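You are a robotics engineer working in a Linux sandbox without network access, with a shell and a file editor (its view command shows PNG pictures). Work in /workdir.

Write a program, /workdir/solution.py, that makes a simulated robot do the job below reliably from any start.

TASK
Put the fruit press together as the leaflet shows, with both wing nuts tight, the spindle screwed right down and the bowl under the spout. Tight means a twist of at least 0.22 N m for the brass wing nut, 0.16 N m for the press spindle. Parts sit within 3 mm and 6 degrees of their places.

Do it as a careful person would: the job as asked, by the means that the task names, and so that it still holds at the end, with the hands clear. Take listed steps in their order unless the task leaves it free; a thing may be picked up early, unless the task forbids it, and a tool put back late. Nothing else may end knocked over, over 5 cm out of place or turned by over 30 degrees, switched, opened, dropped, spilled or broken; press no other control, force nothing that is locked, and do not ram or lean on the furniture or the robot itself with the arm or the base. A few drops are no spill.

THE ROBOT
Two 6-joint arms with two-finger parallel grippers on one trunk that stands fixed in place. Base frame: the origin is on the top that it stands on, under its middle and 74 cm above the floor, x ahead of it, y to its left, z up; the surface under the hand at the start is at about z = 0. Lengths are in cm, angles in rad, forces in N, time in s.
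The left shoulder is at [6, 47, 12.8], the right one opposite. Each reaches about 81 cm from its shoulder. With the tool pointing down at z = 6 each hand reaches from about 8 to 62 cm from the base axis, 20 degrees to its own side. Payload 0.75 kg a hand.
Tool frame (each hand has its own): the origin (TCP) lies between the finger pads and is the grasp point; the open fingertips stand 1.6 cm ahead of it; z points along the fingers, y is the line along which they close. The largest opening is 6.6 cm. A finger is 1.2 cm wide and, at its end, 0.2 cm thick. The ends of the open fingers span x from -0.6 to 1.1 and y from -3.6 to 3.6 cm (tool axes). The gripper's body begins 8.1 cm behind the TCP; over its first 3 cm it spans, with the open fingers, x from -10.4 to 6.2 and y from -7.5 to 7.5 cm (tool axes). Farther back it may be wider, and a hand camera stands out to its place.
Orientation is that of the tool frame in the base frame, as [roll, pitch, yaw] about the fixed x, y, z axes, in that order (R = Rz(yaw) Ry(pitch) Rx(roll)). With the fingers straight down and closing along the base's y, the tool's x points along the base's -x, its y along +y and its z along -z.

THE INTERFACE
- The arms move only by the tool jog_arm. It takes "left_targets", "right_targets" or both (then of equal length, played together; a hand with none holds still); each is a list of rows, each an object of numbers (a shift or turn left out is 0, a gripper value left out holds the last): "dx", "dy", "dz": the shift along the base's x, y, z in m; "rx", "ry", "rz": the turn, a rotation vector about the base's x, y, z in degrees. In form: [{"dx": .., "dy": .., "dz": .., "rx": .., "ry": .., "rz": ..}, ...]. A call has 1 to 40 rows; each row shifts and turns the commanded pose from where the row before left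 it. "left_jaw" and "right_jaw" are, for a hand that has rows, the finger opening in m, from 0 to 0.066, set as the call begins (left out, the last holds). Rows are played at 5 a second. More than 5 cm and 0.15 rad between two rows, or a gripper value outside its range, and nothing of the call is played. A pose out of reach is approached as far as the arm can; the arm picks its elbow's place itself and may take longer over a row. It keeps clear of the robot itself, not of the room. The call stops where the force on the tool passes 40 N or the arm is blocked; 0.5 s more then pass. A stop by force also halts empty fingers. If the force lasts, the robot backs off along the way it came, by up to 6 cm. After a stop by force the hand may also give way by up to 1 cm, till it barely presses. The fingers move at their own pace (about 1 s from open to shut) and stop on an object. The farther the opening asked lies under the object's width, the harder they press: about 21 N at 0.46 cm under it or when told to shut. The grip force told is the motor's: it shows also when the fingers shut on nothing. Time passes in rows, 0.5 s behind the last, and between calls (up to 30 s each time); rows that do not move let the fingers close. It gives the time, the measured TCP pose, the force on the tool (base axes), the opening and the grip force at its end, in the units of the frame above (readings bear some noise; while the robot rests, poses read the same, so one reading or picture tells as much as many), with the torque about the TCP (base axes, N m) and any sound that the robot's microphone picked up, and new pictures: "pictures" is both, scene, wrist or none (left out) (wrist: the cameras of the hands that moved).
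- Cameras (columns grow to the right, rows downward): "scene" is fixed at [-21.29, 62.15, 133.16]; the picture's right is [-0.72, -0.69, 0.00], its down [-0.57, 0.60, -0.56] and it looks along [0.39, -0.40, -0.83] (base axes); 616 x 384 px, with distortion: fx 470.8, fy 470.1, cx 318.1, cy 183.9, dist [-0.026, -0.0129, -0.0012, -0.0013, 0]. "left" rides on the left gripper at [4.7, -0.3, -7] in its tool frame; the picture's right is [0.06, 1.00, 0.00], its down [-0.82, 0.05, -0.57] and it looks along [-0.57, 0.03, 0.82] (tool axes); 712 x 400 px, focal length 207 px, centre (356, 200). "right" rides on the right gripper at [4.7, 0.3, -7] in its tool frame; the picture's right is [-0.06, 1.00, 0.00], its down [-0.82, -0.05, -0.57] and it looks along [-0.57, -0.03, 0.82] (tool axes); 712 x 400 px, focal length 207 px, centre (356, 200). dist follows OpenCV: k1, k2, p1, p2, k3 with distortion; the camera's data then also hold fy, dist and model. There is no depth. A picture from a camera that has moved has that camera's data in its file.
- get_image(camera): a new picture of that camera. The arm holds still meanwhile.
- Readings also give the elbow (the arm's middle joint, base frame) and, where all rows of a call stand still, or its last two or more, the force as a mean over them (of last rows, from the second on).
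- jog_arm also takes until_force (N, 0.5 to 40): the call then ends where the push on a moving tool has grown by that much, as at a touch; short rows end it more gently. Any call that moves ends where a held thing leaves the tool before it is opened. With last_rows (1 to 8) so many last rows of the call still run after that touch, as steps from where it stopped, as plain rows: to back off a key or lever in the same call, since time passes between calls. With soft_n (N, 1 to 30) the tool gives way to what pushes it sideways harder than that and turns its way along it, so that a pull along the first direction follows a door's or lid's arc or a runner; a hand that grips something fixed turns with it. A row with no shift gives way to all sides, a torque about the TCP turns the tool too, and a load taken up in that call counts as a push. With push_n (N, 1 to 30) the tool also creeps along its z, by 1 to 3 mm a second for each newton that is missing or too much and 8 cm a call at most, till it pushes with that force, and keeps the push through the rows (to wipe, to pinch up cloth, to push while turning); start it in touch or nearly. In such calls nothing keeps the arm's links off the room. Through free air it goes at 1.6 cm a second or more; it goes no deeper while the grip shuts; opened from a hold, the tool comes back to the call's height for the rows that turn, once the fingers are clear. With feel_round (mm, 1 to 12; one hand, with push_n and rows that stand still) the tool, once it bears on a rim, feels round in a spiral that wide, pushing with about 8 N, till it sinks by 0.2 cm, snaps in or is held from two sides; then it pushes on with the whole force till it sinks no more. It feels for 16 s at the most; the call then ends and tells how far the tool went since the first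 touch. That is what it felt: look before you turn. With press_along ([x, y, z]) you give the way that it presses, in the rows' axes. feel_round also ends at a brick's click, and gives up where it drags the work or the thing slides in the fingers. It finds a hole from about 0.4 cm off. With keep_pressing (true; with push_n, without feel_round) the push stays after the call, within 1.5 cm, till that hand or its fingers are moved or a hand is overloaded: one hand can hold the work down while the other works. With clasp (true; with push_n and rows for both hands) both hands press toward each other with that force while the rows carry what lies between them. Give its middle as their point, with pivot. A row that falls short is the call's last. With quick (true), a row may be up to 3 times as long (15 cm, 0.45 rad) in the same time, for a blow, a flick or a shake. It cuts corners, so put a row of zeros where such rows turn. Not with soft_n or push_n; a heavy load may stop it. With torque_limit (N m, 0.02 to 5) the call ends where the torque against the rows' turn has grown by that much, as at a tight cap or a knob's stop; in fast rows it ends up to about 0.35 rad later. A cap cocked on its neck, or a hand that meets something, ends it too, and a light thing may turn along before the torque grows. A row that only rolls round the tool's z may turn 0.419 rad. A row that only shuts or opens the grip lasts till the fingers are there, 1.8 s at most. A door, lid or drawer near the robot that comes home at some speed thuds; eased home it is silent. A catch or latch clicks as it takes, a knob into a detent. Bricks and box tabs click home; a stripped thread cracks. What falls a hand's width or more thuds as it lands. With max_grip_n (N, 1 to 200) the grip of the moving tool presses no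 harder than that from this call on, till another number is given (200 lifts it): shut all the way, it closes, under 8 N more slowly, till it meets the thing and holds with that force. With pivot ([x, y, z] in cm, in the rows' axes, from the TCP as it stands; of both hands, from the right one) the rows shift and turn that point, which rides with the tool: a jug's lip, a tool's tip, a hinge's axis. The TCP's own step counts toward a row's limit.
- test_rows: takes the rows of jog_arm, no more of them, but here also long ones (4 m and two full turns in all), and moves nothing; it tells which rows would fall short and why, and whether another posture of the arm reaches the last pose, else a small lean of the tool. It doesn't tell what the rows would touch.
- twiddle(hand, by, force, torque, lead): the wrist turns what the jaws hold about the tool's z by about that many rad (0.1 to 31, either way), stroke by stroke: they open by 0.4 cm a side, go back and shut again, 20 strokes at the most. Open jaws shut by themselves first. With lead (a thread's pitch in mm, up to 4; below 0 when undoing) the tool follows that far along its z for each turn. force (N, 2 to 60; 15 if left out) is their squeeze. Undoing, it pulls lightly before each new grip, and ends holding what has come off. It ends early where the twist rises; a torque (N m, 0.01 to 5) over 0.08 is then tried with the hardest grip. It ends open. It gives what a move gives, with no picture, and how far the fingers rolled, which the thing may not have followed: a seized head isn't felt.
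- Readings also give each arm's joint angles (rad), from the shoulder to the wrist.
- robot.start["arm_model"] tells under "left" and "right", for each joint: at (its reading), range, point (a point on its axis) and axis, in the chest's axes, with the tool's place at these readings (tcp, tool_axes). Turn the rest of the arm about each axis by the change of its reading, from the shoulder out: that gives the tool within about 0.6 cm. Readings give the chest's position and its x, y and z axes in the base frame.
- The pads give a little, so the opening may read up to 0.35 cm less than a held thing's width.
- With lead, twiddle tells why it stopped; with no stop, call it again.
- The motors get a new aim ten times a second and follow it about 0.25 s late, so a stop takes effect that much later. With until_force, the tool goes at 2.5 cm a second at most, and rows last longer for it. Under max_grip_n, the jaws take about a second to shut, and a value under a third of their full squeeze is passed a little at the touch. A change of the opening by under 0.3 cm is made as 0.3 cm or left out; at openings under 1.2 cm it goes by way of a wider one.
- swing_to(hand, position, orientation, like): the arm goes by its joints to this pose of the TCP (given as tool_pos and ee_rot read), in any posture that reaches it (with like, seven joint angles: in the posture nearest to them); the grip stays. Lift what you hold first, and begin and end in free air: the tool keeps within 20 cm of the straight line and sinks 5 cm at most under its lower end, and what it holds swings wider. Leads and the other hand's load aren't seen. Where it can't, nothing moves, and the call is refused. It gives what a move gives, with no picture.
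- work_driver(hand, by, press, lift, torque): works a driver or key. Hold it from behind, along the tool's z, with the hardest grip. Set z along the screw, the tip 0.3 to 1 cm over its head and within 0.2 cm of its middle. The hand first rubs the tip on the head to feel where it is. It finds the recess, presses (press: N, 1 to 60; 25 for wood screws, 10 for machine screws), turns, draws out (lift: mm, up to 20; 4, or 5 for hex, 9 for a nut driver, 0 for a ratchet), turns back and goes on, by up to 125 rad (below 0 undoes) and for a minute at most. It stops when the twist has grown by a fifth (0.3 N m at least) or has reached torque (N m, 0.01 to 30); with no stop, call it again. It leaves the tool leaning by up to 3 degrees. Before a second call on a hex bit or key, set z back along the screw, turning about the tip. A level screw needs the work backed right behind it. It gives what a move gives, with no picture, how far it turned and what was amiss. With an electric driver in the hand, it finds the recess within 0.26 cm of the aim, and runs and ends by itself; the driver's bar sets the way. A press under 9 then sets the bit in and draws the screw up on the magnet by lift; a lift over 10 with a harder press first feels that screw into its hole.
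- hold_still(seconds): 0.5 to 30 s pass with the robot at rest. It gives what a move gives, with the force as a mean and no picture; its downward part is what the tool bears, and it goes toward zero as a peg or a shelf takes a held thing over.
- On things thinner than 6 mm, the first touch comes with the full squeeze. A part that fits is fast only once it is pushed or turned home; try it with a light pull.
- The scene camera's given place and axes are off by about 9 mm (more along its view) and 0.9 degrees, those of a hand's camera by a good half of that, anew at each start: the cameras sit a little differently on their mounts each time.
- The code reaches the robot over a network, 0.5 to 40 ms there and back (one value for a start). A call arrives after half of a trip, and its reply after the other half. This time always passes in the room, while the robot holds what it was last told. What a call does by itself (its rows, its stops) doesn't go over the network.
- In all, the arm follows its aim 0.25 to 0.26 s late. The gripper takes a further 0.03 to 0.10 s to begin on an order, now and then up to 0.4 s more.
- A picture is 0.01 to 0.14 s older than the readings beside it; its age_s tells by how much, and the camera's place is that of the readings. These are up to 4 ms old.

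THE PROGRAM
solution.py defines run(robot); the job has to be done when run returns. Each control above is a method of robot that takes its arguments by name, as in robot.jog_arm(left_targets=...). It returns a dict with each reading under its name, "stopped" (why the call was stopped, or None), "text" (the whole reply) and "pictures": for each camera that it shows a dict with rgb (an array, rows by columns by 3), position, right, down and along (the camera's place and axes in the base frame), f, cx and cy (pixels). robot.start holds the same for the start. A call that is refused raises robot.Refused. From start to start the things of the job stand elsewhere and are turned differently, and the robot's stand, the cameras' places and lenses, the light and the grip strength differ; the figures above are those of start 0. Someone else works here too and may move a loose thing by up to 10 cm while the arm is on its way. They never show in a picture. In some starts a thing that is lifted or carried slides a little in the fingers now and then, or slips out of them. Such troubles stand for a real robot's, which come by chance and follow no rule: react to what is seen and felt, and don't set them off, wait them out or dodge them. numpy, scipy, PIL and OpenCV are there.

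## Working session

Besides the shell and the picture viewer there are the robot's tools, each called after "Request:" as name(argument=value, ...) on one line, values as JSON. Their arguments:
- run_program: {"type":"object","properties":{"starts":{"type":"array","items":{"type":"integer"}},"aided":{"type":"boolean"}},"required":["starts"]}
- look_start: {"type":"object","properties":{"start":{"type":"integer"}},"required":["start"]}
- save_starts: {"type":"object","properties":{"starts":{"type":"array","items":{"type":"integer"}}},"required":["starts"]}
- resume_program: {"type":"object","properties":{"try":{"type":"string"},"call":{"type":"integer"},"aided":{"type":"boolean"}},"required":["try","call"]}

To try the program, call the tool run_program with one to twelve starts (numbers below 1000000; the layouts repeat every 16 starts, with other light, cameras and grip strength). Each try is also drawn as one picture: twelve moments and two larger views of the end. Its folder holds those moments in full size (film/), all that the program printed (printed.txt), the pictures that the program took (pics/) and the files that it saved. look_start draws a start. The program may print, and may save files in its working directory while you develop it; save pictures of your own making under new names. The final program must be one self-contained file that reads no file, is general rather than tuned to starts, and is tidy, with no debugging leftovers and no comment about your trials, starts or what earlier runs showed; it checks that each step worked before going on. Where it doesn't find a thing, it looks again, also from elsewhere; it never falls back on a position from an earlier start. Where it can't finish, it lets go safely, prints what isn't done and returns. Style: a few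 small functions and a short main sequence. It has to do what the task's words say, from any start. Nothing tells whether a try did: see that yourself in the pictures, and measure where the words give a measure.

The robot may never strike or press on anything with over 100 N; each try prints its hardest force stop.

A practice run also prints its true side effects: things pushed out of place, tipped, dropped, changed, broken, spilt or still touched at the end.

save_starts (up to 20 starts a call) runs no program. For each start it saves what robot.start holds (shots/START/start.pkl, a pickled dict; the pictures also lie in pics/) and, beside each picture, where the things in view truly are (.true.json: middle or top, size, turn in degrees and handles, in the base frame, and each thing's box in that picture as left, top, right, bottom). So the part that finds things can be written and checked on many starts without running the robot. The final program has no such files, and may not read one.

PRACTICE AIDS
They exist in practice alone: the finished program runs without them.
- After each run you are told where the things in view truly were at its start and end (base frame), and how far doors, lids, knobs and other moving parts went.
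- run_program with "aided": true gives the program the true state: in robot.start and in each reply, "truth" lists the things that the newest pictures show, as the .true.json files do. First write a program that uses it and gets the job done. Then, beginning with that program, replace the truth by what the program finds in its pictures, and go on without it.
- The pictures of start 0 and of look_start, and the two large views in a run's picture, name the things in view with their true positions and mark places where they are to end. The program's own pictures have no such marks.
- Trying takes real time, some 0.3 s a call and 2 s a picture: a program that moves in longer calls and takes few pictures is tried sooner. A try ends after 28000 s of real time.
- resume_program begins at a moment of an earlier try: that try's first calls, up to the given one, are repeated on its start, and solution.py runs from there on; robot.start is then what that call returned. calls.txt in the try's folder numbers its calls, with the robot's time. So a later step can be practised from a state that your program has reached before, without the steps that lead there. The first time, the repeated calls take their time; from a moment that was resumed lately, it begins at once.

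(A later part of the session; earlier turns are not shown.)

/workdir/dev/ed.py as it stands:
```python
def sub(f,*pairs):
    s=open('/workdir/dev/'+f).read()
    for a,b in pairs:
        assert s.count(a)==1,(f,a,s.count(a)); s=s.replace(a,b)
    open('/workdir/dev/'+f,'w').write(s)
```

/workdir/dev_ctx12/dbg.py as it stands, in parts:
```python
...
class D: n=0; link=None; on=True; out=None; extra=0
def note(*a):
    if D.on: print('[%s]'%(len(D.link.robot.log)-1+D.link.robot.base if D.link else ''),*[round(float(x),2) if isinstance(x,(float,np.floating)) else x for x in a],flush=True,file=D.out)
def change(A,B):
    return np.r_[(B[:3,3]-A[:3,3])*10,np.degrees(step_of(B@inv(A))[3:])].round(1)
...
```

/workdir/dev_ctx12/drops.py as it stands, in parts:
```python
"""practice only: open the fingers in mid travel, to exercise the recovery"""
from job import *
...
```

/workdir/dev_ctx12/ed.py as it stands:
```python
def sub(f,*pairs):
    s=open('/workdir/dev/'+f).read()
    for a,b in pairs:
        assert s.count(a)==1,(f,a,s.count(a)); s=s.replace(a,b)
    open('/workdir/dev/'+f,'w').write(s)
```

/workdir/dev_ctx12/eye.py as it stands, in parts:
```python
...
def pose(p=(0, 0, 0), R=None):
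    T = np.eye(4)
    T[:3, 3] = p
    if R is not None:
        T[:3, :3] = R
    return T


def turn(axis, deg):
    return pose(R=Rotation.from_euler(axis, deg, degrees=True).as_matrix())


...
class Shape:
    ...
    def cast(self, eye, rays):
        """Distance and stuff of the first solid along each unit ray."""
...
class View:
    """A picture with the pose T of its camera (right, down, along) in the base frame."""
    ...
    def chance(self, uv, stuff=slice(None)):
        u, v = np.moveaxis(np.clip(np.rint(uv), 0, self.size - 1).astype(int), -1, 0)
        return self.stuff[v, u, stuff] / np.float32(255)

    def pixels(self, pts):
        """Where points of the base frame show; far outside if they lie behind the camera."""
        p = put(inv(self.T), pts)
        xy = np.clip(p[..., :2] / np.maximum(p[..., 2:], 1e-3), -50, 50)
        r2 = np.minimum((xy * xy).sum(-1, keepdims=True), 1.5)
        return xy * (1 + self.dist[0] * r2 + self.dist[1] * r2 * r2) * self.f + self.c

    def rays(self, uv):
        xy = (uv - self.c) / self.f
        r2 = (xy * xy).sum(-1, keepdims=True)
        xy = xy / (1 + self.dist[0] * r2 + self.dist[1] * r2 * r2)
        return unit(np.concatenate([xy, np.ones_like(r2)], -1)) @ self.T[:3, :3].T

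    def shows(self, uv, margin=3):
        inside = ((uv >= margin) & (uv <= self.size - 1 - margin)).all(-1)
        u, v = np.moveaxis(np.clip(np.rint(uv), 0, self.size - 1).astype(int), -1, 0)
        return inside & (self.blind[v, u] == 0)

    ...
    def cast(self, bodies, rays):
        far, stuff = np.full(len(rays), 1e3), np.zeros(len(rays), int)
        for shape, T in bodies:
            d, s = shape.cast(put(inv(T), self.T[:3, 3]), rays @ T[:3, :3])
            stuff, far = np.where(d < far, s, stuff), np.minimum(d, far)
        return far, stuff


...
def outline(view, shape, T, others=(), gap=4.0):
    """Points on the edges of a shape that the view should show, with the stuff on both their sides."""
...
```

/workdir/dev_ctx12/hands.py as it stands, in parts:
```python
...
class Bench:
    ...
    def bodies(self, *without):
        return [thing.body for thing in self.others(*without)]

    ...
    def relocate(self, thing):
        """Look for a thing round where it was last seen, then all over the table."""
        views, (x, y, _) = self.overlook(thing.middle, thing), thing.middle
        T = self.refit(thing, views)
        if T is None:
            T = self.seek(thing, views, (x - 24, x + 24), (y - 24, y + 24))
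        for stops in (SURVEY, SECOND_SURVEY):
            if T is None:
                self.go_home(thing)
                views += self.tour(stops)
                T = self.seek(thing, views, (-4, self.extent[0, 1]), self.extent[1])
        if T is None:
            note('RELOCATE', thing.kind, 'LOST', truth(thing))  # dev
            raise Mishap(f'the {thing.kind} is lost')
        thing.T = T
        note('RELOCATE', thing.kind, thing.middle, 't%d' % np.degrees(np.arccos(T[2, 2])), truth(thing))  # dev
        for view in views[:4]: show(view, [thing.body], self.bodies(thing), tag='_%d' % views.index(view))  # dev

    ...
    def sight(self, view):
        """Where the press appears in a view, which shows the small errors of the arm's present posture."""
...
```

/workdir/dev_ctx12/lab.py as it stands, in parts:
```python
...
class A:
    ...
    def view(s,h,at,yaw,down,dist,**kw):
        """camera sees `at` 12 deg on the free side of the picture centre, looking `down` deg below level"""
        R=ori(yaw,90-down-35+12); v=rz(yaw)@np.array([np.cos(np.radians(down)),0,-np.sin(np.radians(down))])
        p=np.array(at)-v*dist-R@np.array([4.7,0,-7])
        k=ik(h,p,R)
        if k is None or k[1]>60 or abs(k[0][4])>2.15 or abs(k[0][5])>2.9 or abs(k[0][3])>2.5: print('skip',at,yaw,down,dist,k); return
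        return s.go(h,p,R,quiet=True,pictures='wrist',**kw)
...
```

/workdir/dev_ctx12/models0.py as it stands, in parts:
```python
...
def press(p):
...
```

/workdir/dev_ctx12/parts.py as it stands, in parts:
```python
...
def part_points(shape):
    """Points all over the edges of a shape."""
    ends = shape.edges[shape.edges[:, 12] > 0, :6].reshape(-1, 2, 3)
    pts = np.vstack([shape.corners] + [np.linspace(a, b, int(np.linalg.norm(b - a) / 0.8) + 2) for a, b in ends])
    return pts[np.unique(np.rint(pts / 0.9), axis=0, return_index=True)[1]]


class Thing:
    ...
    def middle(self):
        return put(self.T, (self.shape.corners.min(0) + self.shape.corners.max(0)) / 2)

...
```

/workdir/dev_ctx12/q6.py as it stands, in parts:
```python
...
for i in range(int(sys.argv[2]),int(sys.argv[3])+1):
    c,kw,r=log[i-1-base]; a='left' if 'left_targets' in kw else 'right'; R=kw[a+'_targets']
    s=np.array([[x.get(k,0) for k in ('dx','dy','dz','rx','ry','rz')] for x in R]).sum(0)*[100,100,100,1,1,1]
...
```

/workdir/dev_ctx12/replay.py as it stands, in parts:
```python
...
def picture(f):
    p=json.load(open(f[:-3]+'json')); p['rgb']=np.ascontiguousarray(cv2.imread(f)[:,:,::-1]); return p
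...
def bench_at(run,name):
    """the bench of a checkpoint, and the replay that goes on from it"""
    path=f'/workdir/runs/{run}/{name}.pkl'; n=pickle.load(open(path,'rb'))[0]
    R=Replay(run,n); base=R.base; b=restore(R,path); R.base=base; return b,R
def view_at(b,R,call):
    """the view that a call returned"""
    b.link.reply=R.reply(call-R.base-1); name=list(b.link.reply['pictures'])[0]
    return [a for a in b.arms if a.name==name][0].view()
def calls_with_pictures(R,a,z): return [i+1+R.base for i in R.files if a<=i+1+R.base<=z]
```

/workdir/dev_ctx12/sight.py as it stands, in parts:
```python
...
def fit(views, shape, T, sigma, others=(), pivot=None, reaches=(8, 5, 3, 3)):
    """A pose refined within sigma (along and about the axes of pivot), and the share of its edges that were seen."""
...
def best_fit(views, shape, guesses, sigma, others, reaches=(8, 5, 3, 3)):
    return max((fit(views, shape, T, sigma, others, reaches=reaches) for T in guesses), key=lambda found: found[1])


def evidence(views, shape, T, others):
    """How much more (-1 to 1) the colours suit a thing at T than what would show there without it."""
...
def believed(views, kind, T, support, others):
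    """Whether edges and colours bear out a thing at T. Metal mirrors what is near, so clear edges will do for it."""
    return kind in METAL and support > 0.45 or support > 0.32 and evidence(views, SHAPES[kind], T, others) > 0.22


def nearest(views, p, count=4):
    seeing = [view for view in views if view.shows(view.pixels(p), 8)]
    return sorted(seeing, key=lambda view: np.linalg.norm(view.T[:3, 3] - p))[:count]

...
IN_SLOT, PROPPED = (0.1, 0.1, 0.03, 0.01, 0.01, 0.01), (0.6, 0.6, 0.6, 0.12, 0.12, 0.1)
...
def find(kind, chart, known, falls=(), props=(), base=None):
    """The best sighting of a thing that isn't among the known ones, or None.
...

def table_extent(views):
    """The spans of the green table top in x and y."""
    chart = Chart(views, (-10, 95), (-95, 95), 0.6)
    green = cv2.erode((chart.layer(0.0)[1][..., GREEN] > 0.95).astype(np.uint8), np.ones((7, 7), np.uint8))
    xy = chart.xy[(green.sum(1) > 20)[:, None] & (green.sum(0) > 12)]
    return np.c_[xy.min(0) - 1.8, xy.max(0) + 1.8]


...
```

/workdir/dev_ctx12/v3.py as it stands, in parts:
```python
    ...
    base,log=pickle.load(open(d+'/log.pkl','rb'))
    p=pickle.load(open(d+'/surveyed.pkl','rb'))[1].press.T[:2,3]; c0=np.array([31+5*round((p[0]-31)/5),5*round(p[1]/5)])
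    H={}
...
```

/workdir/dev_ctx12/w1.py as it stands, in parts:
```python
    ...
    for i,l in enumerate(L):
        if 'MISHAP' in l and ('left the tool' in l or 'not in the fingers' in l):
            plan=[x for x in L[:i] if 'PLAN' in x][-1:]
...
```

```bash
cd /workdir; cat > dev/w4.py <<'E'
"""views of a built run's pictures, with the bench of a dev run of the same start"""
from replay import *
import types
def load(run,name):
    b,R=bench_at(run,name); D.on=False; return b
def view_of(b,run,n,width=6.6):
    f=glob.glob(f'/workdir/runs/{run}/pics/{n:03d}_*.png')[0]; name=f.split('_')[-1][:-4]
    arm=[a for a in b.arms if a.name==name][0]; p=picture(f)
    T=View(p).T@inv(arm.mount)
    b.link.reply=dict(b.link.reply); r=b.link.reply
    r[name+'_tool_pos']=T[:3,3]; r[name+'_ee_rot']=Rotation.from_matrix(T[:3,:3]).as_euler('xyz'); r[name+'_gripper_width']=width; r['pictures']={name:p}
    return arm.view()
def sheet(views,bodies,others,out,p=None,half=110,s=2.5):
    ims=[]
    for v in views:
        im=vw.big(vw.up(np.clip(v.rgb,0,255),.7),s)
        for i,(sh,T) in enumerate(bodies):
            L=outline(v,sh,T,bodies[:i]+bodies[i+1:]+list(others),gap=3)
            for u,w in (v.size-.5-L['uv'])*s-.5: cv2.circle(im,(int(u*4),int(w*4)),4,((255,255,0),(0,255,255),(255,0,255))[i%3],-1,cv2.LINE_AA,2)
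        c=((v.size-.5-v.pixels(p))*s).astype(int); h=int(half*s)
        ims.append(cv2.getRectSubPix(im,(2*h,2*h),tuple(map(float,c))))
    while len(ims)%2: ims.append(ims[0]*0)
    cv2.imwrite('/workdir/v/'+out+'.png',np.vstack([np.hstack(ims[i:i+2]) for i in range(0,len(ims),2)]))
E
cat > dev/w5.py <<'E'
from w4 import *
for s,pics,p in ((104,(519,521),(38.5,21.1,5)),(113,(348,350),(46.7,27.3,5.2)),(113,(395,397),(46.7,27.3,5.2))):
    b=load(f'049_start{s}','surveyed'); views=[view_of(b,f'048_start{s}',n) for n in pics]
    st=min(b.all('stave'),key=lambda t:np.linalg.norm(t.middle-p))
    gone=[t for t in b.all('stave') if t is not st and (s==104 or t.middle[1]<26)]
    others=b.bodies(st,*gone)
    for lean in (0,-10,10,-20,20,-30,30):
        g=st.origin@at(z=0.04*abs(lean))@turn('x',lean)
        for play in (IN_SLOT,(0.4,0.4,0.4,0.06,0.06,0.06),PROPPED):
            T,sup=fit(views,st.shape,g,play,others)
            print(s,lean,play[0],round(sup,2),round(evidence(views,st.shape,T,others),2),Thing('stave',T).middle,change(np.eye(4),inv(st.origin)@T))
E
cd dev; python w5.py
```

```text
104 0 0.1 0.42 0.0 [37.48 21.09  4.6 ] [ 1.7 -1.2  0.  -0.   0.3 -0.2]
104 0 0.4 0.58 0.0 [37.61 21.2   5.7 ] [ 3.  -1.6 11.   1.4 -0.2  2. ]
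104 0 0.6 0.52 0.0 [37.24 21.21  5.84] [ 3.6 -3.3 12.7 -6.4 -0.6  2.3]
104 -10 0.1 0.41 -0.2 [36.6  21.04  4.94] [  1.6   0.6   4.  -10.1   0.4  -0.1]
104 -10 0.4 0.48 -0.11 [36.95 21.04  5.78] [  0.8  -3.8  12.7 -11.5   1.3   1.3]
104 -10 0.6 0.48 -0.23 [36.65 21.09  5.82] [  2.3  -5.1  14.1 -17.8   0.2   1.3]
104 10 0.1 0.63 0.0 [38.31 21.11  4.96] [ 1.5 -2.   4.3 10.7  0.1 -0.4]
104 10 0.4 0.67 0.0 [38.27 21.14  5.19] [ 1.8  0.5  7.1 13.9  0.3 -1.2]
104 10 0.6 0.68 0.0 [38.26 21.18  5.23] [ 2.4  0.8  7.5 14.2 -0.1 -0.6]
104 -20 0.1 0.36 -0.4 [36.12 20.96  5.17] [  1.   -1.1   8.1 -19.9   0.3  -0.1]
104 -20 0.4 0.47 -0.33 [36.39 21.07  5.7 ] [  2.2  -5.5  14.  -22.2   0.2   1. ]
104 -20 0.6 0.48 -0.32 [36.4  21.1   5.78] [  2.7  -5.7  14.8 -22.4  -0.2   1. ]
104 20 0.1 0.57 0.0 [38.61 21.15  5.16] [ 1.6  1.3  8.1 20.1  0.4 -0.3]
104 20 0.4 0.68 0.0 [38.25 21.16  5.19] [ 2.4  2.5  7.6 16.6 -0.3 -0.9]
104 20 0.6 0.67 0.0 [38.26 21.15  5.21] [ 2.1  2.2  7.7 16.2 -0.  -1.4]
104 -30 0.1 0.31 -0.59 [35.5  20.99  5.26] [  1.9  -1.2  11.9 -29.7   0.1   0.2]
104 -30 0.4 0.31 -0.58 [35.48 21.04  5.32] [  2.9  -0.5  12.2 -28.8  -0.2   1.8]
104 -30 0.6 0.37 -0.53 [36.02 21.07  5.28] [  2.9 -10.2  14.5 -36.2  -0.2   1.6]
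104 30 0.1 0.54 0.0 [39.11 21.21  5.25] [ 1.9  2.3 11.8 29.8  0.4 -0.2]
104 30 0.4 0.57 0.0 [38.84 21.17  5.15] [ 1.4  3.9 10.1 27.9  1.  -1.3]
104 30 0.6 0.6 0.0 [38.81 21.21  5.2 ] [ 1.9  3.6 10.4 27.1  0.8 -0.2]
113 0 0.1 0.24 -0.54 [47.73 27.62  4.6 ] [-0.2  0.9  0.  -0.1 -0.1 -0.1]
113 0 0.4 0.41 -0.32 [47.14 27.97  5.16] [ 1.1  2.9  5.9 -6.5  0.8  0.1]
113 0 0.6 0.42 -0.3 [47.15 27.97  5.19] [ 1.2  2.2  6.2 -7.5  0.8  0.3]
113 -10 0.1 0.46 -0.19 [47.09 27.97  4.96] [  1.3   1.    4.2 -10.2   0.5  -0.1]
113 -10 0.4 0.67 0.0 [46.69 28.05  5.04] [  0.6  -0.    6.2 -17.5   1.1  -0.4]
113 -10 0.6 0.65 0.0 [46.68 28.04  5.04] [  0.3  -0.5   6.5 -18.5   1.3  -0.6]
113 10 0.1 0.17 -0.71 [48.61 27.4   4.94] [-0.4 -1.1  4.  10.1  0.2  0. ]
113 10 0.4 0.21 -0.73 [48.66 27.1   4.89] [-3.1  0.2  4.1 13.8 -0.   0.3]
113 10 0.6 0.24 -0.7 [48.33 27.43  4.73] [-0.9  7.8  3.5 19.2 -0.7  6. ]
113 -20 0.1 0.64 0.0 [46.65 28.09  5.15] [  1.3  -0.8   7.8 -19.6   0.5  -0.2]
113 -20 0.4 0.64 0.0 [46.69 28.07  5.05] [  1.   -0.7   6.7 -18.8   0.8  -0.6]
113 -20 0.6 0.64 0.0 [46.67 28.05  5.05] [  0.4  -0.6   6.6 -18.7   1.2  -0.8]
113 20 0.1 0.14 -0.77 [49.16 27.3   5.16] [ 0.1 -0.1  7.9 19.9  0.  -0. ]
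113 20 0.4 0.25 -0.7 [48.27 27.13  4.8 ] [-4.3  7.9  4.3 19.5  1.1 -0.4]
113 20 0.6 0.25 -0.7 [48.23 27.25  4.71] [-3.9  9.3  3.7 20.6  1.5  2.4]
113 -30 0.1 0.4 0.0 [46.   28.14  5.26] [  0.4  -0.9  11.9 -29.8   0.3  -0.1]
113 -30 0.4 0.5 0.0 [46.4  28.13  4.93] [  0.8  -2.7   7.6 -26.6   1.   -0.5]
113 -30 0.6 0.65 0.0 [46.67 28.07  5.06] [  0.8  -0.5   6.7 -18.9   1.   -0.7]
113 30 0.1 0.14 -0.8 [49.73 27.2   5.26] [ 0.5  0.5 12.  30.  -0.  -0.1]
113 30 0.4 0.19 -0.76 [49.16 27.34  4.61] [ 2.4  9.2  7.2 34.8 -2.4 -1.7]
113 30 0.6 0.19 -0.77 [49.22 27.3   5.03] [-4.1  9.9 12.7 37.3  6.3  1.3]
113 0 0.1 0.23 -0.42 [47.85 27.74  4.6 ] [ 1.   0.1 -0.  -0.   0.3  0. ]
113 0 0.4 0.34 -0.27 [47.33 27.72  4.84] [-3.9  4.1  2.5 -1.2  5.3  4.1]
113 0 0.6 0.33 -0.38 [47.43 27.76  4.97] [-3.9  5.7  3.9  2.6  6.1  7.2]
113 -10 0.1 0.38 -0.08 [47.11 28.05  4.94] [  2.2   1.    4.  -10.1   0.5  -0. ]
113 -10 0.4 0.63 0.25 [46.83 28.12  4.77] [  1.7  -0.6   3.4 -16.8   1.1   0.1]
113 -10 0.6 0.62 0.23 [46.9  28.1   4.58] [  2.2  -1.7   1.6 -17.3   0.4  -0.2]
113 10 0.1 0.16 -0.59 [48.5  27.63  4.94] [ 1.6  0.4  4.  10.   0.1 -0.1]
113 10 0.4 0.28 -0.64 [48.8 26.9  4.9] [-11.1  -3.    4.4  11.7   9.5  -1.6]
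113 10 0.6 0.27 -0.61 [48.75 26.81  4.53] [-12.1  -0.8   1.1  14.4   9.8  -2.6]
113 -20 0.1 0.62 0.23 [46.69 28.17  5.16] [  2.3  -1.2   7.9 -19.8   0.6  -0.1]
113 -20 0.4 0.64 0.21 [46.79 28.13  4.9 ] [  1.6  -1.6   5.1 -18.8   1.2   0.1]
113 -20 0.6 0.65 0.25 [46.81 28.13  4.87] [  1.6  -1.5   4.8 -18.4   1.2  -0.3]
113 20 0.1 0.15 -0.66 [49.09 27.21  5.15] [-1.   0.5  8.  20.   0.2  0.1]
113 20 0.4 0.29 -0.62 [48.68 26.89  4.55] [-10.9   1.2   1.6  16.2   8.8  -1.5]
113 20 0.6 0.3 -0.62 [48.84 26.82  4.68] [-12.2  -2.5   2.5  13.3  10.2  -2.2]
113 -30 0.1 0.38 0.0 [46.01 28.35  5.26] [  2.4  -0.7  12.  -30.2   0.4   0.1]
113 -30 0.4 0.48 0.0 [46.36 28.21  5.01] [  1.1  -3.4   9.  -28.5   2.4   3.1]
113 -30 0.6 0.49 0.03 [46.47 28.14  4.85] [  0.7  -4.    7.1 -27.5   2.6   4.1]
113 30 0.1 0.12 -0.72 [49.71 27.02  5.27] [-1.4  0.3 12.  30.   0.1  0.2]
113 30 0.4 0.26 -0.65 [49.13 26.81  4.89] [-9.6  5.1  8.4 29.5  8.1 -2.4]
113 30 0.6 0.27 -0.64 [49.   26.83  4.87] [-10.7   5.    7.7  27.1   9.5  -3. ]
```

```bash
cd /workdir/dev; python - <<'E'
from ed import sub
sub('sight.py',
('''    """Whether edges and colours bear out a thing at T. Metal mirrors what is near, so clear edges will do for it."""
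    return kind in METAL and support > 0.45 or support > 0.32 and evidence(views, SHAPES[kind], T, others) > 0.22
''','''    """Whether edges and colours bear out a thing at T.

    Clear edges will do for metal, which mirrors what is near, and for a thing in front of its own colour."""
    if kind in METAL and support > 0.45:
        return True
    return support > 0.32 and evidence(views, SHAPES[kind], T, others) > (0.22 if support < 0.58 else -0.05)
'''),
('''def table_extent(views):''','''class Surplus:
    """Where views show more of a shape's colours than the known bodies account for."""

    def __init__(self, views, shape, known):
        self.views, self.maps = views, []
        for view in views:
            uv = 2 * np.moveaxis(np.indices(view.size // 2), 0, -1)
            far, behind = (a.reshape(uv.shape[:2]) for a in view.cast([TABLE, *known], view.rays(uv.reshape(-1, 2))))
            gain = view.chance(uv)[..., np.unique(shape.stuff)].max(-1) - view.chance(uv, behind)
            self.maps.append((far * view.shows(uv), cv2.dilate(gain, np.ones((3, 3), np.uint8))))

    def of(self, pts):
        """The mean surplus (-1 to 1) over each set of points; hidden ones count for little."""
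        total, count = 0.0, 0.0
        for view, (far, gain) in zip(self.views, self.maps):
            u, v = np.moveaxis(np.clip(np.rint(view.pixels(pts) / 2), 0, view.size // 2 - 1).astype(int), -1, 0)
            seen = np.linalg.norm(pts - view.T[:3, 3], axis=-1) < far[u, v] + 0.3
            total, count = total + (gain[u, v] * seen).sum(-1), count + (0.2 + 0.8 * seen).sum(-1)
        return total / count


def hunt(shape, views, known, around):
    """Guesses at the pose of a thing that lies at any slant near a point, bred from random ones."""
    rng, surplus, middle = np.random.default_rng(0), Surplus(views, shape, known), shape.corners.mean(0)
    pts = rng.permutation(part_points(shape))[:32] - middle
    spots = rng.uniform((-22, -22, 0), (22, 22, 20), (300000, 3)) + (*around[:2], 0)
    spots = spots[surplus.of(spots[:, None]).argsort()[-600:]]
    turns = Rotation.random(40000, rng)
    places = rng.choice(spots, len(turns)) - turns.apply(rng.choice(pts, len(turns)))
    best = surplus.of(pts @ turns.inv().as_matrix() + places[:, None]).argsort()[-120:]
    turns, places = turns[best], places[best]
    for step in np.geomspace(1, 0.2, 12):
        jolts = rng.normal(0, step, (len(places), 30, 6)) * (np.arange(30) > 0)[:, None]
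        turns = Rotation.from_rotvec(jolts[..., 3:].reshape(-1, 3) / abs(pts).max()) * turns[np.arange(3600) // 30]
        places = (places[:, None] + jolts[..., :3] / 2).reshape(-1, 3)
        merits = surplus.of(pts @ turns.inv().as_matrix() + places[:, None])
        best = merits.reshape(-1, 30).argmax(1) + np.arange(0, 3600, 30)
        turns, places, merits = turns[best], places[best], merits[best]
    note('hunt', np.sort(merits)[::-12])  # dev
    return [pose(places[k], turns[k].as_matrix()) @ pose(-middle) for k in merits.argsort()[-30:]]


def table_extent(views):'''))
E
cat > w6.py <<'E'
from w4 import *
import time
b=load('049_start114','stave7'); views=[view_of(b,'048_start114',n) for n in (448,450,453,455)]
for v in views: v.T=b.press.T@inv(b.sight(v))@v.T
th=b.all('hoop')[0]; D.on=True; D.link=None
t=time.time(); G=hunt(th.shape,views,[t.body for t in b.things if t is not th],np.array([40,8,0])); print(time.time()-t)
t=time.time(); F=[fit(views,th.shape,T,PROPPED,b.bodies(th)) for T in G]; print(time.time()-t)
for (T,s),g in sorted(zip(F,G),key=lambda f:-f[0][1])[:14]: print(round(s,2),round(evidence(views,th.shape,T,b.bodies(th)),2),Thing('hoop',T).middle,T[:3,2],T[2,:3],Thing('hoop',g).middle)
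T=max(F,key=lambda f:f[1])[0]; print(b.press.T[:3,3])
sheet(views,[(th.shape,T)],b.bodies(th),'a',Thing('hoop',T).middle)
pickle.dump(T,open('/tmp/hoop114.pkl','wb'))
E
python w6.py
```

```text
[] hunt [0.81 0.76 0.72 0.67 0.61 0.56 0.51 0.49 0.47 0.46]
2.2405731678009033
2.645998477935791
0.51 0.6 [42.76  6.08  8.98] [ 0.89 -0.09  0.45] [0.76 0.47 0.45] [42.99  5.81  8.15]
0.51 0.6 [42.76  6.1   8.98] [ 0.89 -0.09  0.45] [-0.21 -0.87  0.45] [42.94  6.38  8.56]
0.51 0.59 [42.76  6.1   8.98] [ 0.89 -0.09  0.45] [-0.87  0.21  0.45] [42.79  6.48  8.91]
0.5 0.6 [42.76  6.1   8.98] [ 0.89 -0.09  0.45] [0.21 0.87 0.45] [42.92  6.13  8.34]
0.5 0.6 [42.76  6.1   8.98] [ 0.89 -0.09  0.45] [0.76 0.47 0.45] [42.96  5.99  8.42]
0.5 0.59 [42.76  6.1   8.99] [ 0.89 -0.09  0.45] [ 0.47 -0.76  0.45] [42.79  5.95  9.06]
0.5 0.58 [42.76  6.11  8.98] [ 0.89 -0.09  0.45] [-0.87  0.21  0.45] [43.07  7.02  8.16]
0.5 0.59 [42.76  6.11  8.98] [ 0.89 -0.09  0.45] [-0.87  0.21  0.45] [42.93  6.58  8.12]
0.5 0.59 [42.76  6.09  8.98] [ 0.89 -0.09  0.45] [-0.76 -0.47  0.45] [42.6   5.49  7.44]
0.5 0.59 [42.76  6.1   8.98] [ 0.89 -0.09  0.45] [-0.47  0.76  0.45] [42.88  6.13  8.12]
0.47 0.59 [42.71  6.1   8.9 ] [-0.89  0.1  -0.44] [-0.87 -0.21 -0.44] [42.65  5.54  8.4 ]
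0.47 0.59 [42.71  6.1   8.9 ] [-0.89  0.1  -0.45] [ 0.76 -0.47 -0.45] [42.77  5.94  8.9 ]
0.47 0.59 [42.71  6.1   8.9 ] [-0.89  0.1  -0.44] [-0.47 -0.76 -0.44] [42.26  6.15  8.6 ]
0.47 0.59 [42.71  6.1   8.9 ] [-0.89  0.1  -0.44] [-0.76  0.47 -0.44] [42.53  5.57  8.31]
[35.39  5.14  0.  ]
```

View /workdir/v/a.png

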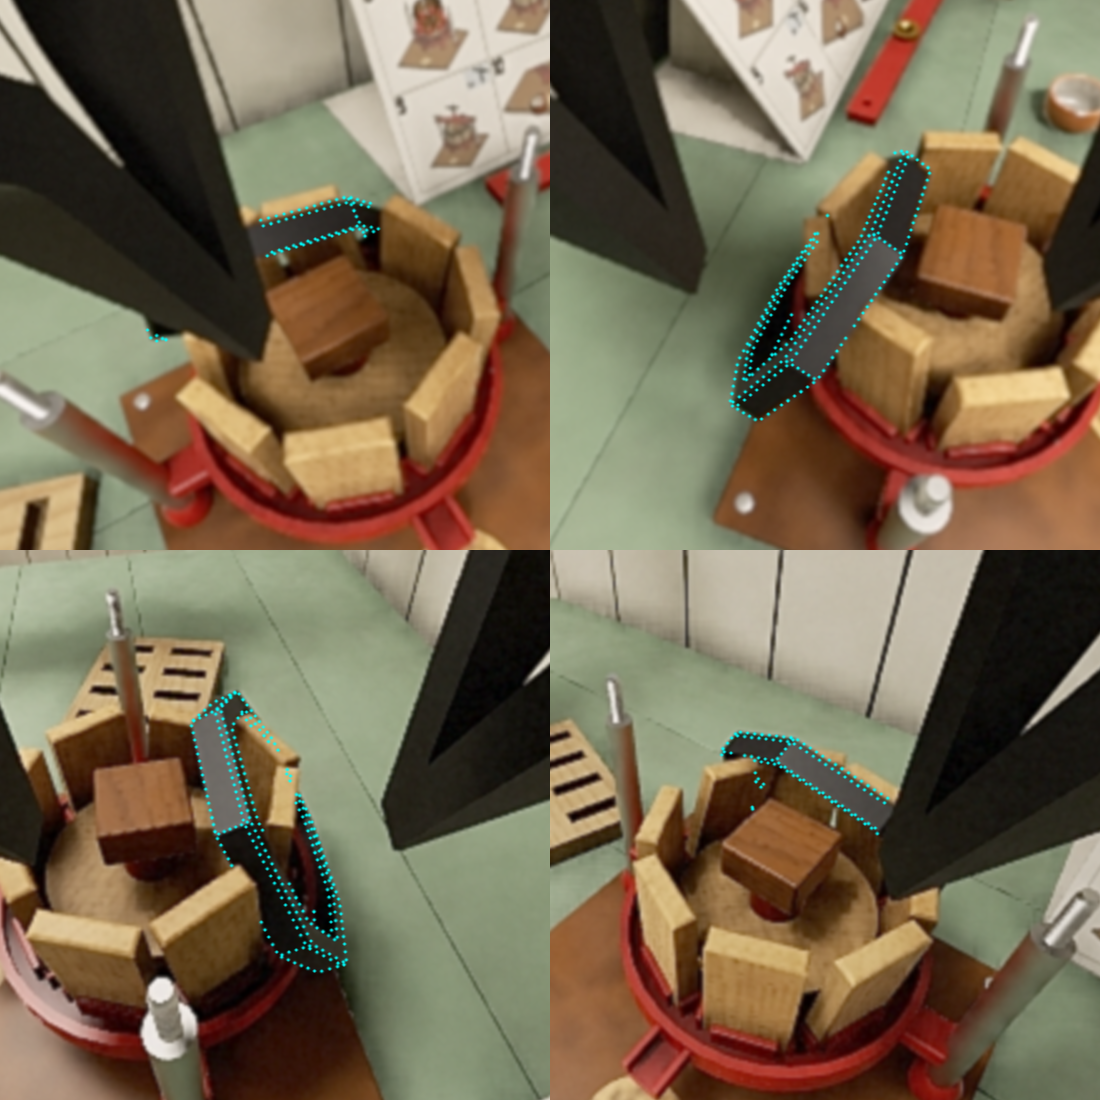

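```bash
cd /workdir/dev; cat > w7.py <<'E'
from w4 import *
import re,sys,time
cases=[]
for f in sorted(glob.glob('/workdir/runs/03[7-9]*/notes.txt')+glob.glob('/workdir/runs/04[0-9]*/notes.txt')):
    L=open(f).read().split('\n'); run=f.split('/')[3]
    for i,l in enumerate(L):
        if 'MISHAP' in l and ('left the tool' in l or 'practice' in l):
            rel=[x for x in L[i:] if 'RELOCATE' in x][:1]; kept=[x for x in L[:i] if 'KEPT' in x][-1:]
            if rel and kept: cases.append((run,int(l[1:l.index(']')]),int(rel[0][1:rel[0].index(']')]),rel[0].split()[2],kept[0].split()[2],rel[0]))
for run,a,z,kind,kept,rel in cases[int(sys.argv[1])::2]:
    try:
        b,R=bench_at(run,kept); D.on=False
        calls=calls_with_pictures(R,a,min(z,a+13))[:4]; views=[view_at(b,R,c) for c in calls]
    except Exception as e: print(run,kind,'skip',repr(e)[:60]); continue
    r=R.all[a-R.base-1]; name='left' if 'left_targets' in r[1] else 'right'; p=np.array(r[2][name+'_tool_pos'])
    c=[t for t in b.all(kind) if not t.placed]
    th=c[0]
    if len(c)>1:  # the one taken: the nearest to the last grasp
        g=[x for x in R.all[:a-R.base] if x[1].get(name+'_jaw')==0][-1][2][name+'_tool_pos']; th=min(c,key=lambda t:np.linalg.norm(t.middle[:2]-g[:2]))
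    t=time.time(); G=hunt(th.shape,views,[t.body for t in b.things if t is not th],p)
    T,s=best_fit(views,th.shape,G,PROPPED,b.bodies(th)); th.T=T
    print(run,kind,len(views),'%.0fs'%(time.time()-t),round(s,2),round(evidence(views,th.shape,T,b.bodies(th)),2),believed(views,kind,T,s,b.bodies(th)),th.middle,'t%d'%np.degrees(np.arccos(T[2,2])),'|',rel[rel.find(' T '):] if ' T ' in rel else rel[-40:],flush=True)
E
(python w7.py 0 > /tmp/a0.txt 2>&1 &  python w7.py 1 > /tmp/a1.txt 2>&1; wait); cat /tmp/a0.txt /tmp/a1.txt | sort -k2,2
```

```text
037_start11 beam 4 5s 0.45 0.64 True [14.93 -9.66  1.22] t176 | [584] RELOCATE beam LOST 
037_start12 beam 2 3s 0.49 0.69 True [ 45.58 -29.25   3.06] t146 |  T [ 46.6 -28.3   1.1] y-63 t0 f0.0
037_start13 beam 3 4s 0.58 0.6 True [ 32.61 -12.73   1.57] t79 |  T [ 31.9 -13.3   1.5] y-16 t90 f0.0
037_start15 beam 4 4s 0.56 0.73 True [ 47.82 -47.4    1.7 ] t88 |  T [ 47.6 -45.    1.5] y-100 t90 f0.0
042_start55 beam 2 3s 0.59 0.69 True [ 52.31 -20.24   0.1 ] t166 |  T [ 51.6 -23.3   1.1] y-90 t0 f0.0
044_start68 beam 2 3s 0.62 0.82 True [ 51.25 -32.74   1.47] t91 |  T [ 50.9 -33.1   1.5] y-103 t90 f0.0
044_start70 beam 2 3s 0.65 0.77 True [ 51.17 -21.88   0.5 ] t174 |  T [ 50.6 -22.1   1.1] y-90 t0 f0.0
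045_start84 beam 2 3s 0.68 0.81 True [ 51.58 -32.79   1.23] t3 |  T [ 51.3 -33.2   1.1] y-95 t0 f0.0
049_start114 beam 3 4s 0.61 0.75 True [ 14.76 -13.53   1.07] t2 |  T [ 15.3 -13.6   1.1] y-101 t0 f0.0
042_start50 block 1 1s 0.62 0.72 True [  9.17 -29.81   1.7 ] t171 |  T [  9.7 -29.6   1.2] y101 t0 f0.0
037_start14 bowl 3 4s 0.42 0.14 False [14.79 -9.19  2.91] t137 |  T [14.5 -9.9  1.7] y-91 t0 f0.0
041_start41 bowl 3 4s 0.37 0.14 False [ 21.71 -19.43   3.18] t143 |  T [ 22.5 -19.4   1.7] y-96 t0 f0.0
045_start91 bowl 3 4s 0.38 0.14 False [ 14.28 -20.14   2.97] t136 |  T [ 14.8 -20.2   1.7] y-88 t0 f0.0
041_start19 grid 2 3s 0.63 0.87 True [22.17 41.62  0.83] t0 |  T [22.7 40.9  0.8] y126 t0 f0.0
042_start51 grid 2 2s 0.7 0.82 True [24.41 34.75  0.62] t3 |  T [24.8 34.4  0.8] y71 t0 f0.0
042_start51 grid 2 3s 0.7 0.83 True [31.16 30.99  0.85] t1 |  T [31.6 30.5  0.8] y81 t0 f0.0
042_start51 grid 2 3s 0.7 0.84 True [28.68 30.1   0.81] t2 |  T [29.1 29.6  0.8] y77 t0 f0.0
044_start72 grid 3 4s 0.65 0.72 True [20.4  22.92  0.79] t1 |  T [20.8 23.   0.8] y-135 t0 f0.0
045_start89 grid 2 3s 0.63 0.86 True [17.94 35.1   0.98] t1 |  T [18.9 34.9  0.8] y-127 t0 f0.0
037_start11 hoop 2 3s 0.68 0.45 True [43.5  54.23  0.98] t0 |  T [43.2 54.9  0.9] y-178 t0 f0.0
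037_start11 hoop 2 3s 0.7 0.51 True [43.18 54.11  0.91] t0 |  T [42.9 54.8  0.9] y-178 t0 f0.0
037_start12 hoop 2 3s 0.72 0.57 True [56.88 34.81 -0.4 ] t10 |  T [56.1 35.4  0.9] y-93 t0 f0.0
037_start12 hoop 4 6s 0.66 0.63 True [45.46 23.24  2.55] t10 |  T [45.1 23.7  2.3] y-175 t10 f-0.3
037_start13 hoop 2 3s 0.66 0.57 True [47.57 57.1   0.55] t1 |  T [47.4 56.7  0.9] y171 t0 f0.0
037_start14 hoop 2 3s 0.74 0.52 True [51.17 62.83  0.56] t0 |  T [51.9 61.9  0.9] y63 t0 f0.0
037_start15 hoop 2 3s 0.7 0.55 True [52.02 51.6   0.99] t0 |  T [50.7 52.   0.9] y139 t0 f0.0
041_start16 hoop 3 4s 0.71 0.3 True [19.19 14.2   0.92] t0 |  T [20.3 13.7  0.9] y162 t0 f0.0
042_start48 hoop 4 6s 0.64 0.55 True [29.36  3.67  4.66] t27 |  T [30.5  3.2  4.5] y101 t28 f-0.2
042_start50 hoop 2 3s 0.67 0.65 True [49.   27.42  1.91] t9 |  T [49.6 27.2  2.1] y116 t9 f-0.5
042_start52 hoop 2 2s 0.74 0.5 True [50.33 46.29  0.7 ] t1 |  T [50.6 45.8  0.9] y176 t0 f0.0
042_start52 hoop 4 4s 0.43 0.45 True [13.   35.99  4.71] t151 |  T [13.5 34.8  5.8] y8 t142 f-1.3
044_start69 hoop 2 3s 0.71 0.71 True [63.49 48.9   0.48] t1 |  T [63.4 48.9  0.9] y108 t0 f0.0
045_start80 hoop 2 3s 0.7 0.56 True [56.19 32.18  0.9 ] t0 |  T [57.5 31.3  0.9] y179 t0 f0.0
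045_start85 hoop 2 3s 0.69 0.62 True [62.95 48.92  0.43] t1 |  T [62.7 48.9  0.9] y108 t0 f0.0
047_start96 hoop 3 4s 0.67 0.35 True [12.7  14.93  0.8 ] t0 |  T [13.8 14.6  0.9] y159 t0 f0.0
049_start104 hoop 2 3s 0.73 0.68 True [55.73 37.36  0.57] t1 |  T [56.1 37.4  0.9] y-15 t0 f0.0
037_start12 nut 2 2s 0.65 0.79 True [ 35.73 -28.19   0.75] t128 |  T [ 35.8 -27.7   0.8] y157 t126 f-0.5
037_start12 nut 3 3s 0.53 0.26 True [10.86 -7.9   0.8 ] t83 |  T [10.9 -7.4  1.1] y-106 t0 f0.0
037_start12 nut 3 3s 0.53 0.34 True [11.95 -7.5   1.2 ] t9 |  T [12.  -7.4  1.1] y-107 t0 f0.0
037_start12 nut 3 3s 0.56 0.3 True [ 16.68 -14.77   0.17] t98 |  T [ 16.9 -13.8   1.1] y-92 t0 f0.0
037_start14 nut 3 3s 0.65 0.47 True [ 27.21 -15.2    1.1 ] t2 |  T [ 26.8 -15.8   1.1] y-18 t0 f0.0
037_start14 nut 3 3s 0.66 0.45 True [17.42  5.09  0.93] t87 |  T [17.3  4.6  0.9] y-173 t90 f-0.6
037_start14 nut 3 4s 0.68 0.52 True [ 27.3  -15.06   1.17] t5 |  T [ 26.9 -15.6   1.1] y-17 t0 f0.0
037_start14 nut 4 5s 0.66 0.66 True [ 23.61 -10.58   0.74] t120 |  T [ 23.3 -11.1   0.8] y155 t126 f-0.5
037_start14 nut 4 5s 0.73 0.69 True [ 28.73 -10.91   0.86] t125 |  T [ 28.4 -11.5   0.8] y28 t126 f-0.5
041_start22 plate 4 6s 0.69 0.85 True [ 33.84 -10.19   1.99] t0 |  T [ 33.4 -10.4   1.9] y165 t0 f0.0
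044_start72 plate 2 3s 0.68 0.7 True [ 18.6  -32.17   1.85] t0 |  T [ 19.  -32.2   1.9] y42 t0 f0.0
037_start12 spindle 2 3s 0.2 0.55 False [ 33.21 -64.81   7.  ] t103 | CATE spindle [ 34.81 -42.66   1.16] t91 
039_start27 spindle 4 5s 0.45 0.25 True [47.74  2.73  0.32] t79 |  T [45.8  3.3  2.2] y101 t111 f-0.8
039_start18 stave 2 3s 0.48 0.79 True [30.95 52.16 16.13] t59 |  T [32.7 27.5  4.6] y-110 t0 f0.6
039_start29 stave 3 4s 0.66 0.32 True [21.07  8.94  5.61] t179 |  T [20.6  8.7  5.4] y-162 t0 f1.4
042_start48 stave 4 5s 0.73 0.8 True [15.17  6.65  2.34] t91 |  T [16.4  6.3  2.2] y-170 t90 f0.0
042_start60 stave 4 5s 0.68 0.75 True [16.35  0.19  4.08] t0 |  T [16.2  0.4  4. ] y-165 t0 f0.0
```

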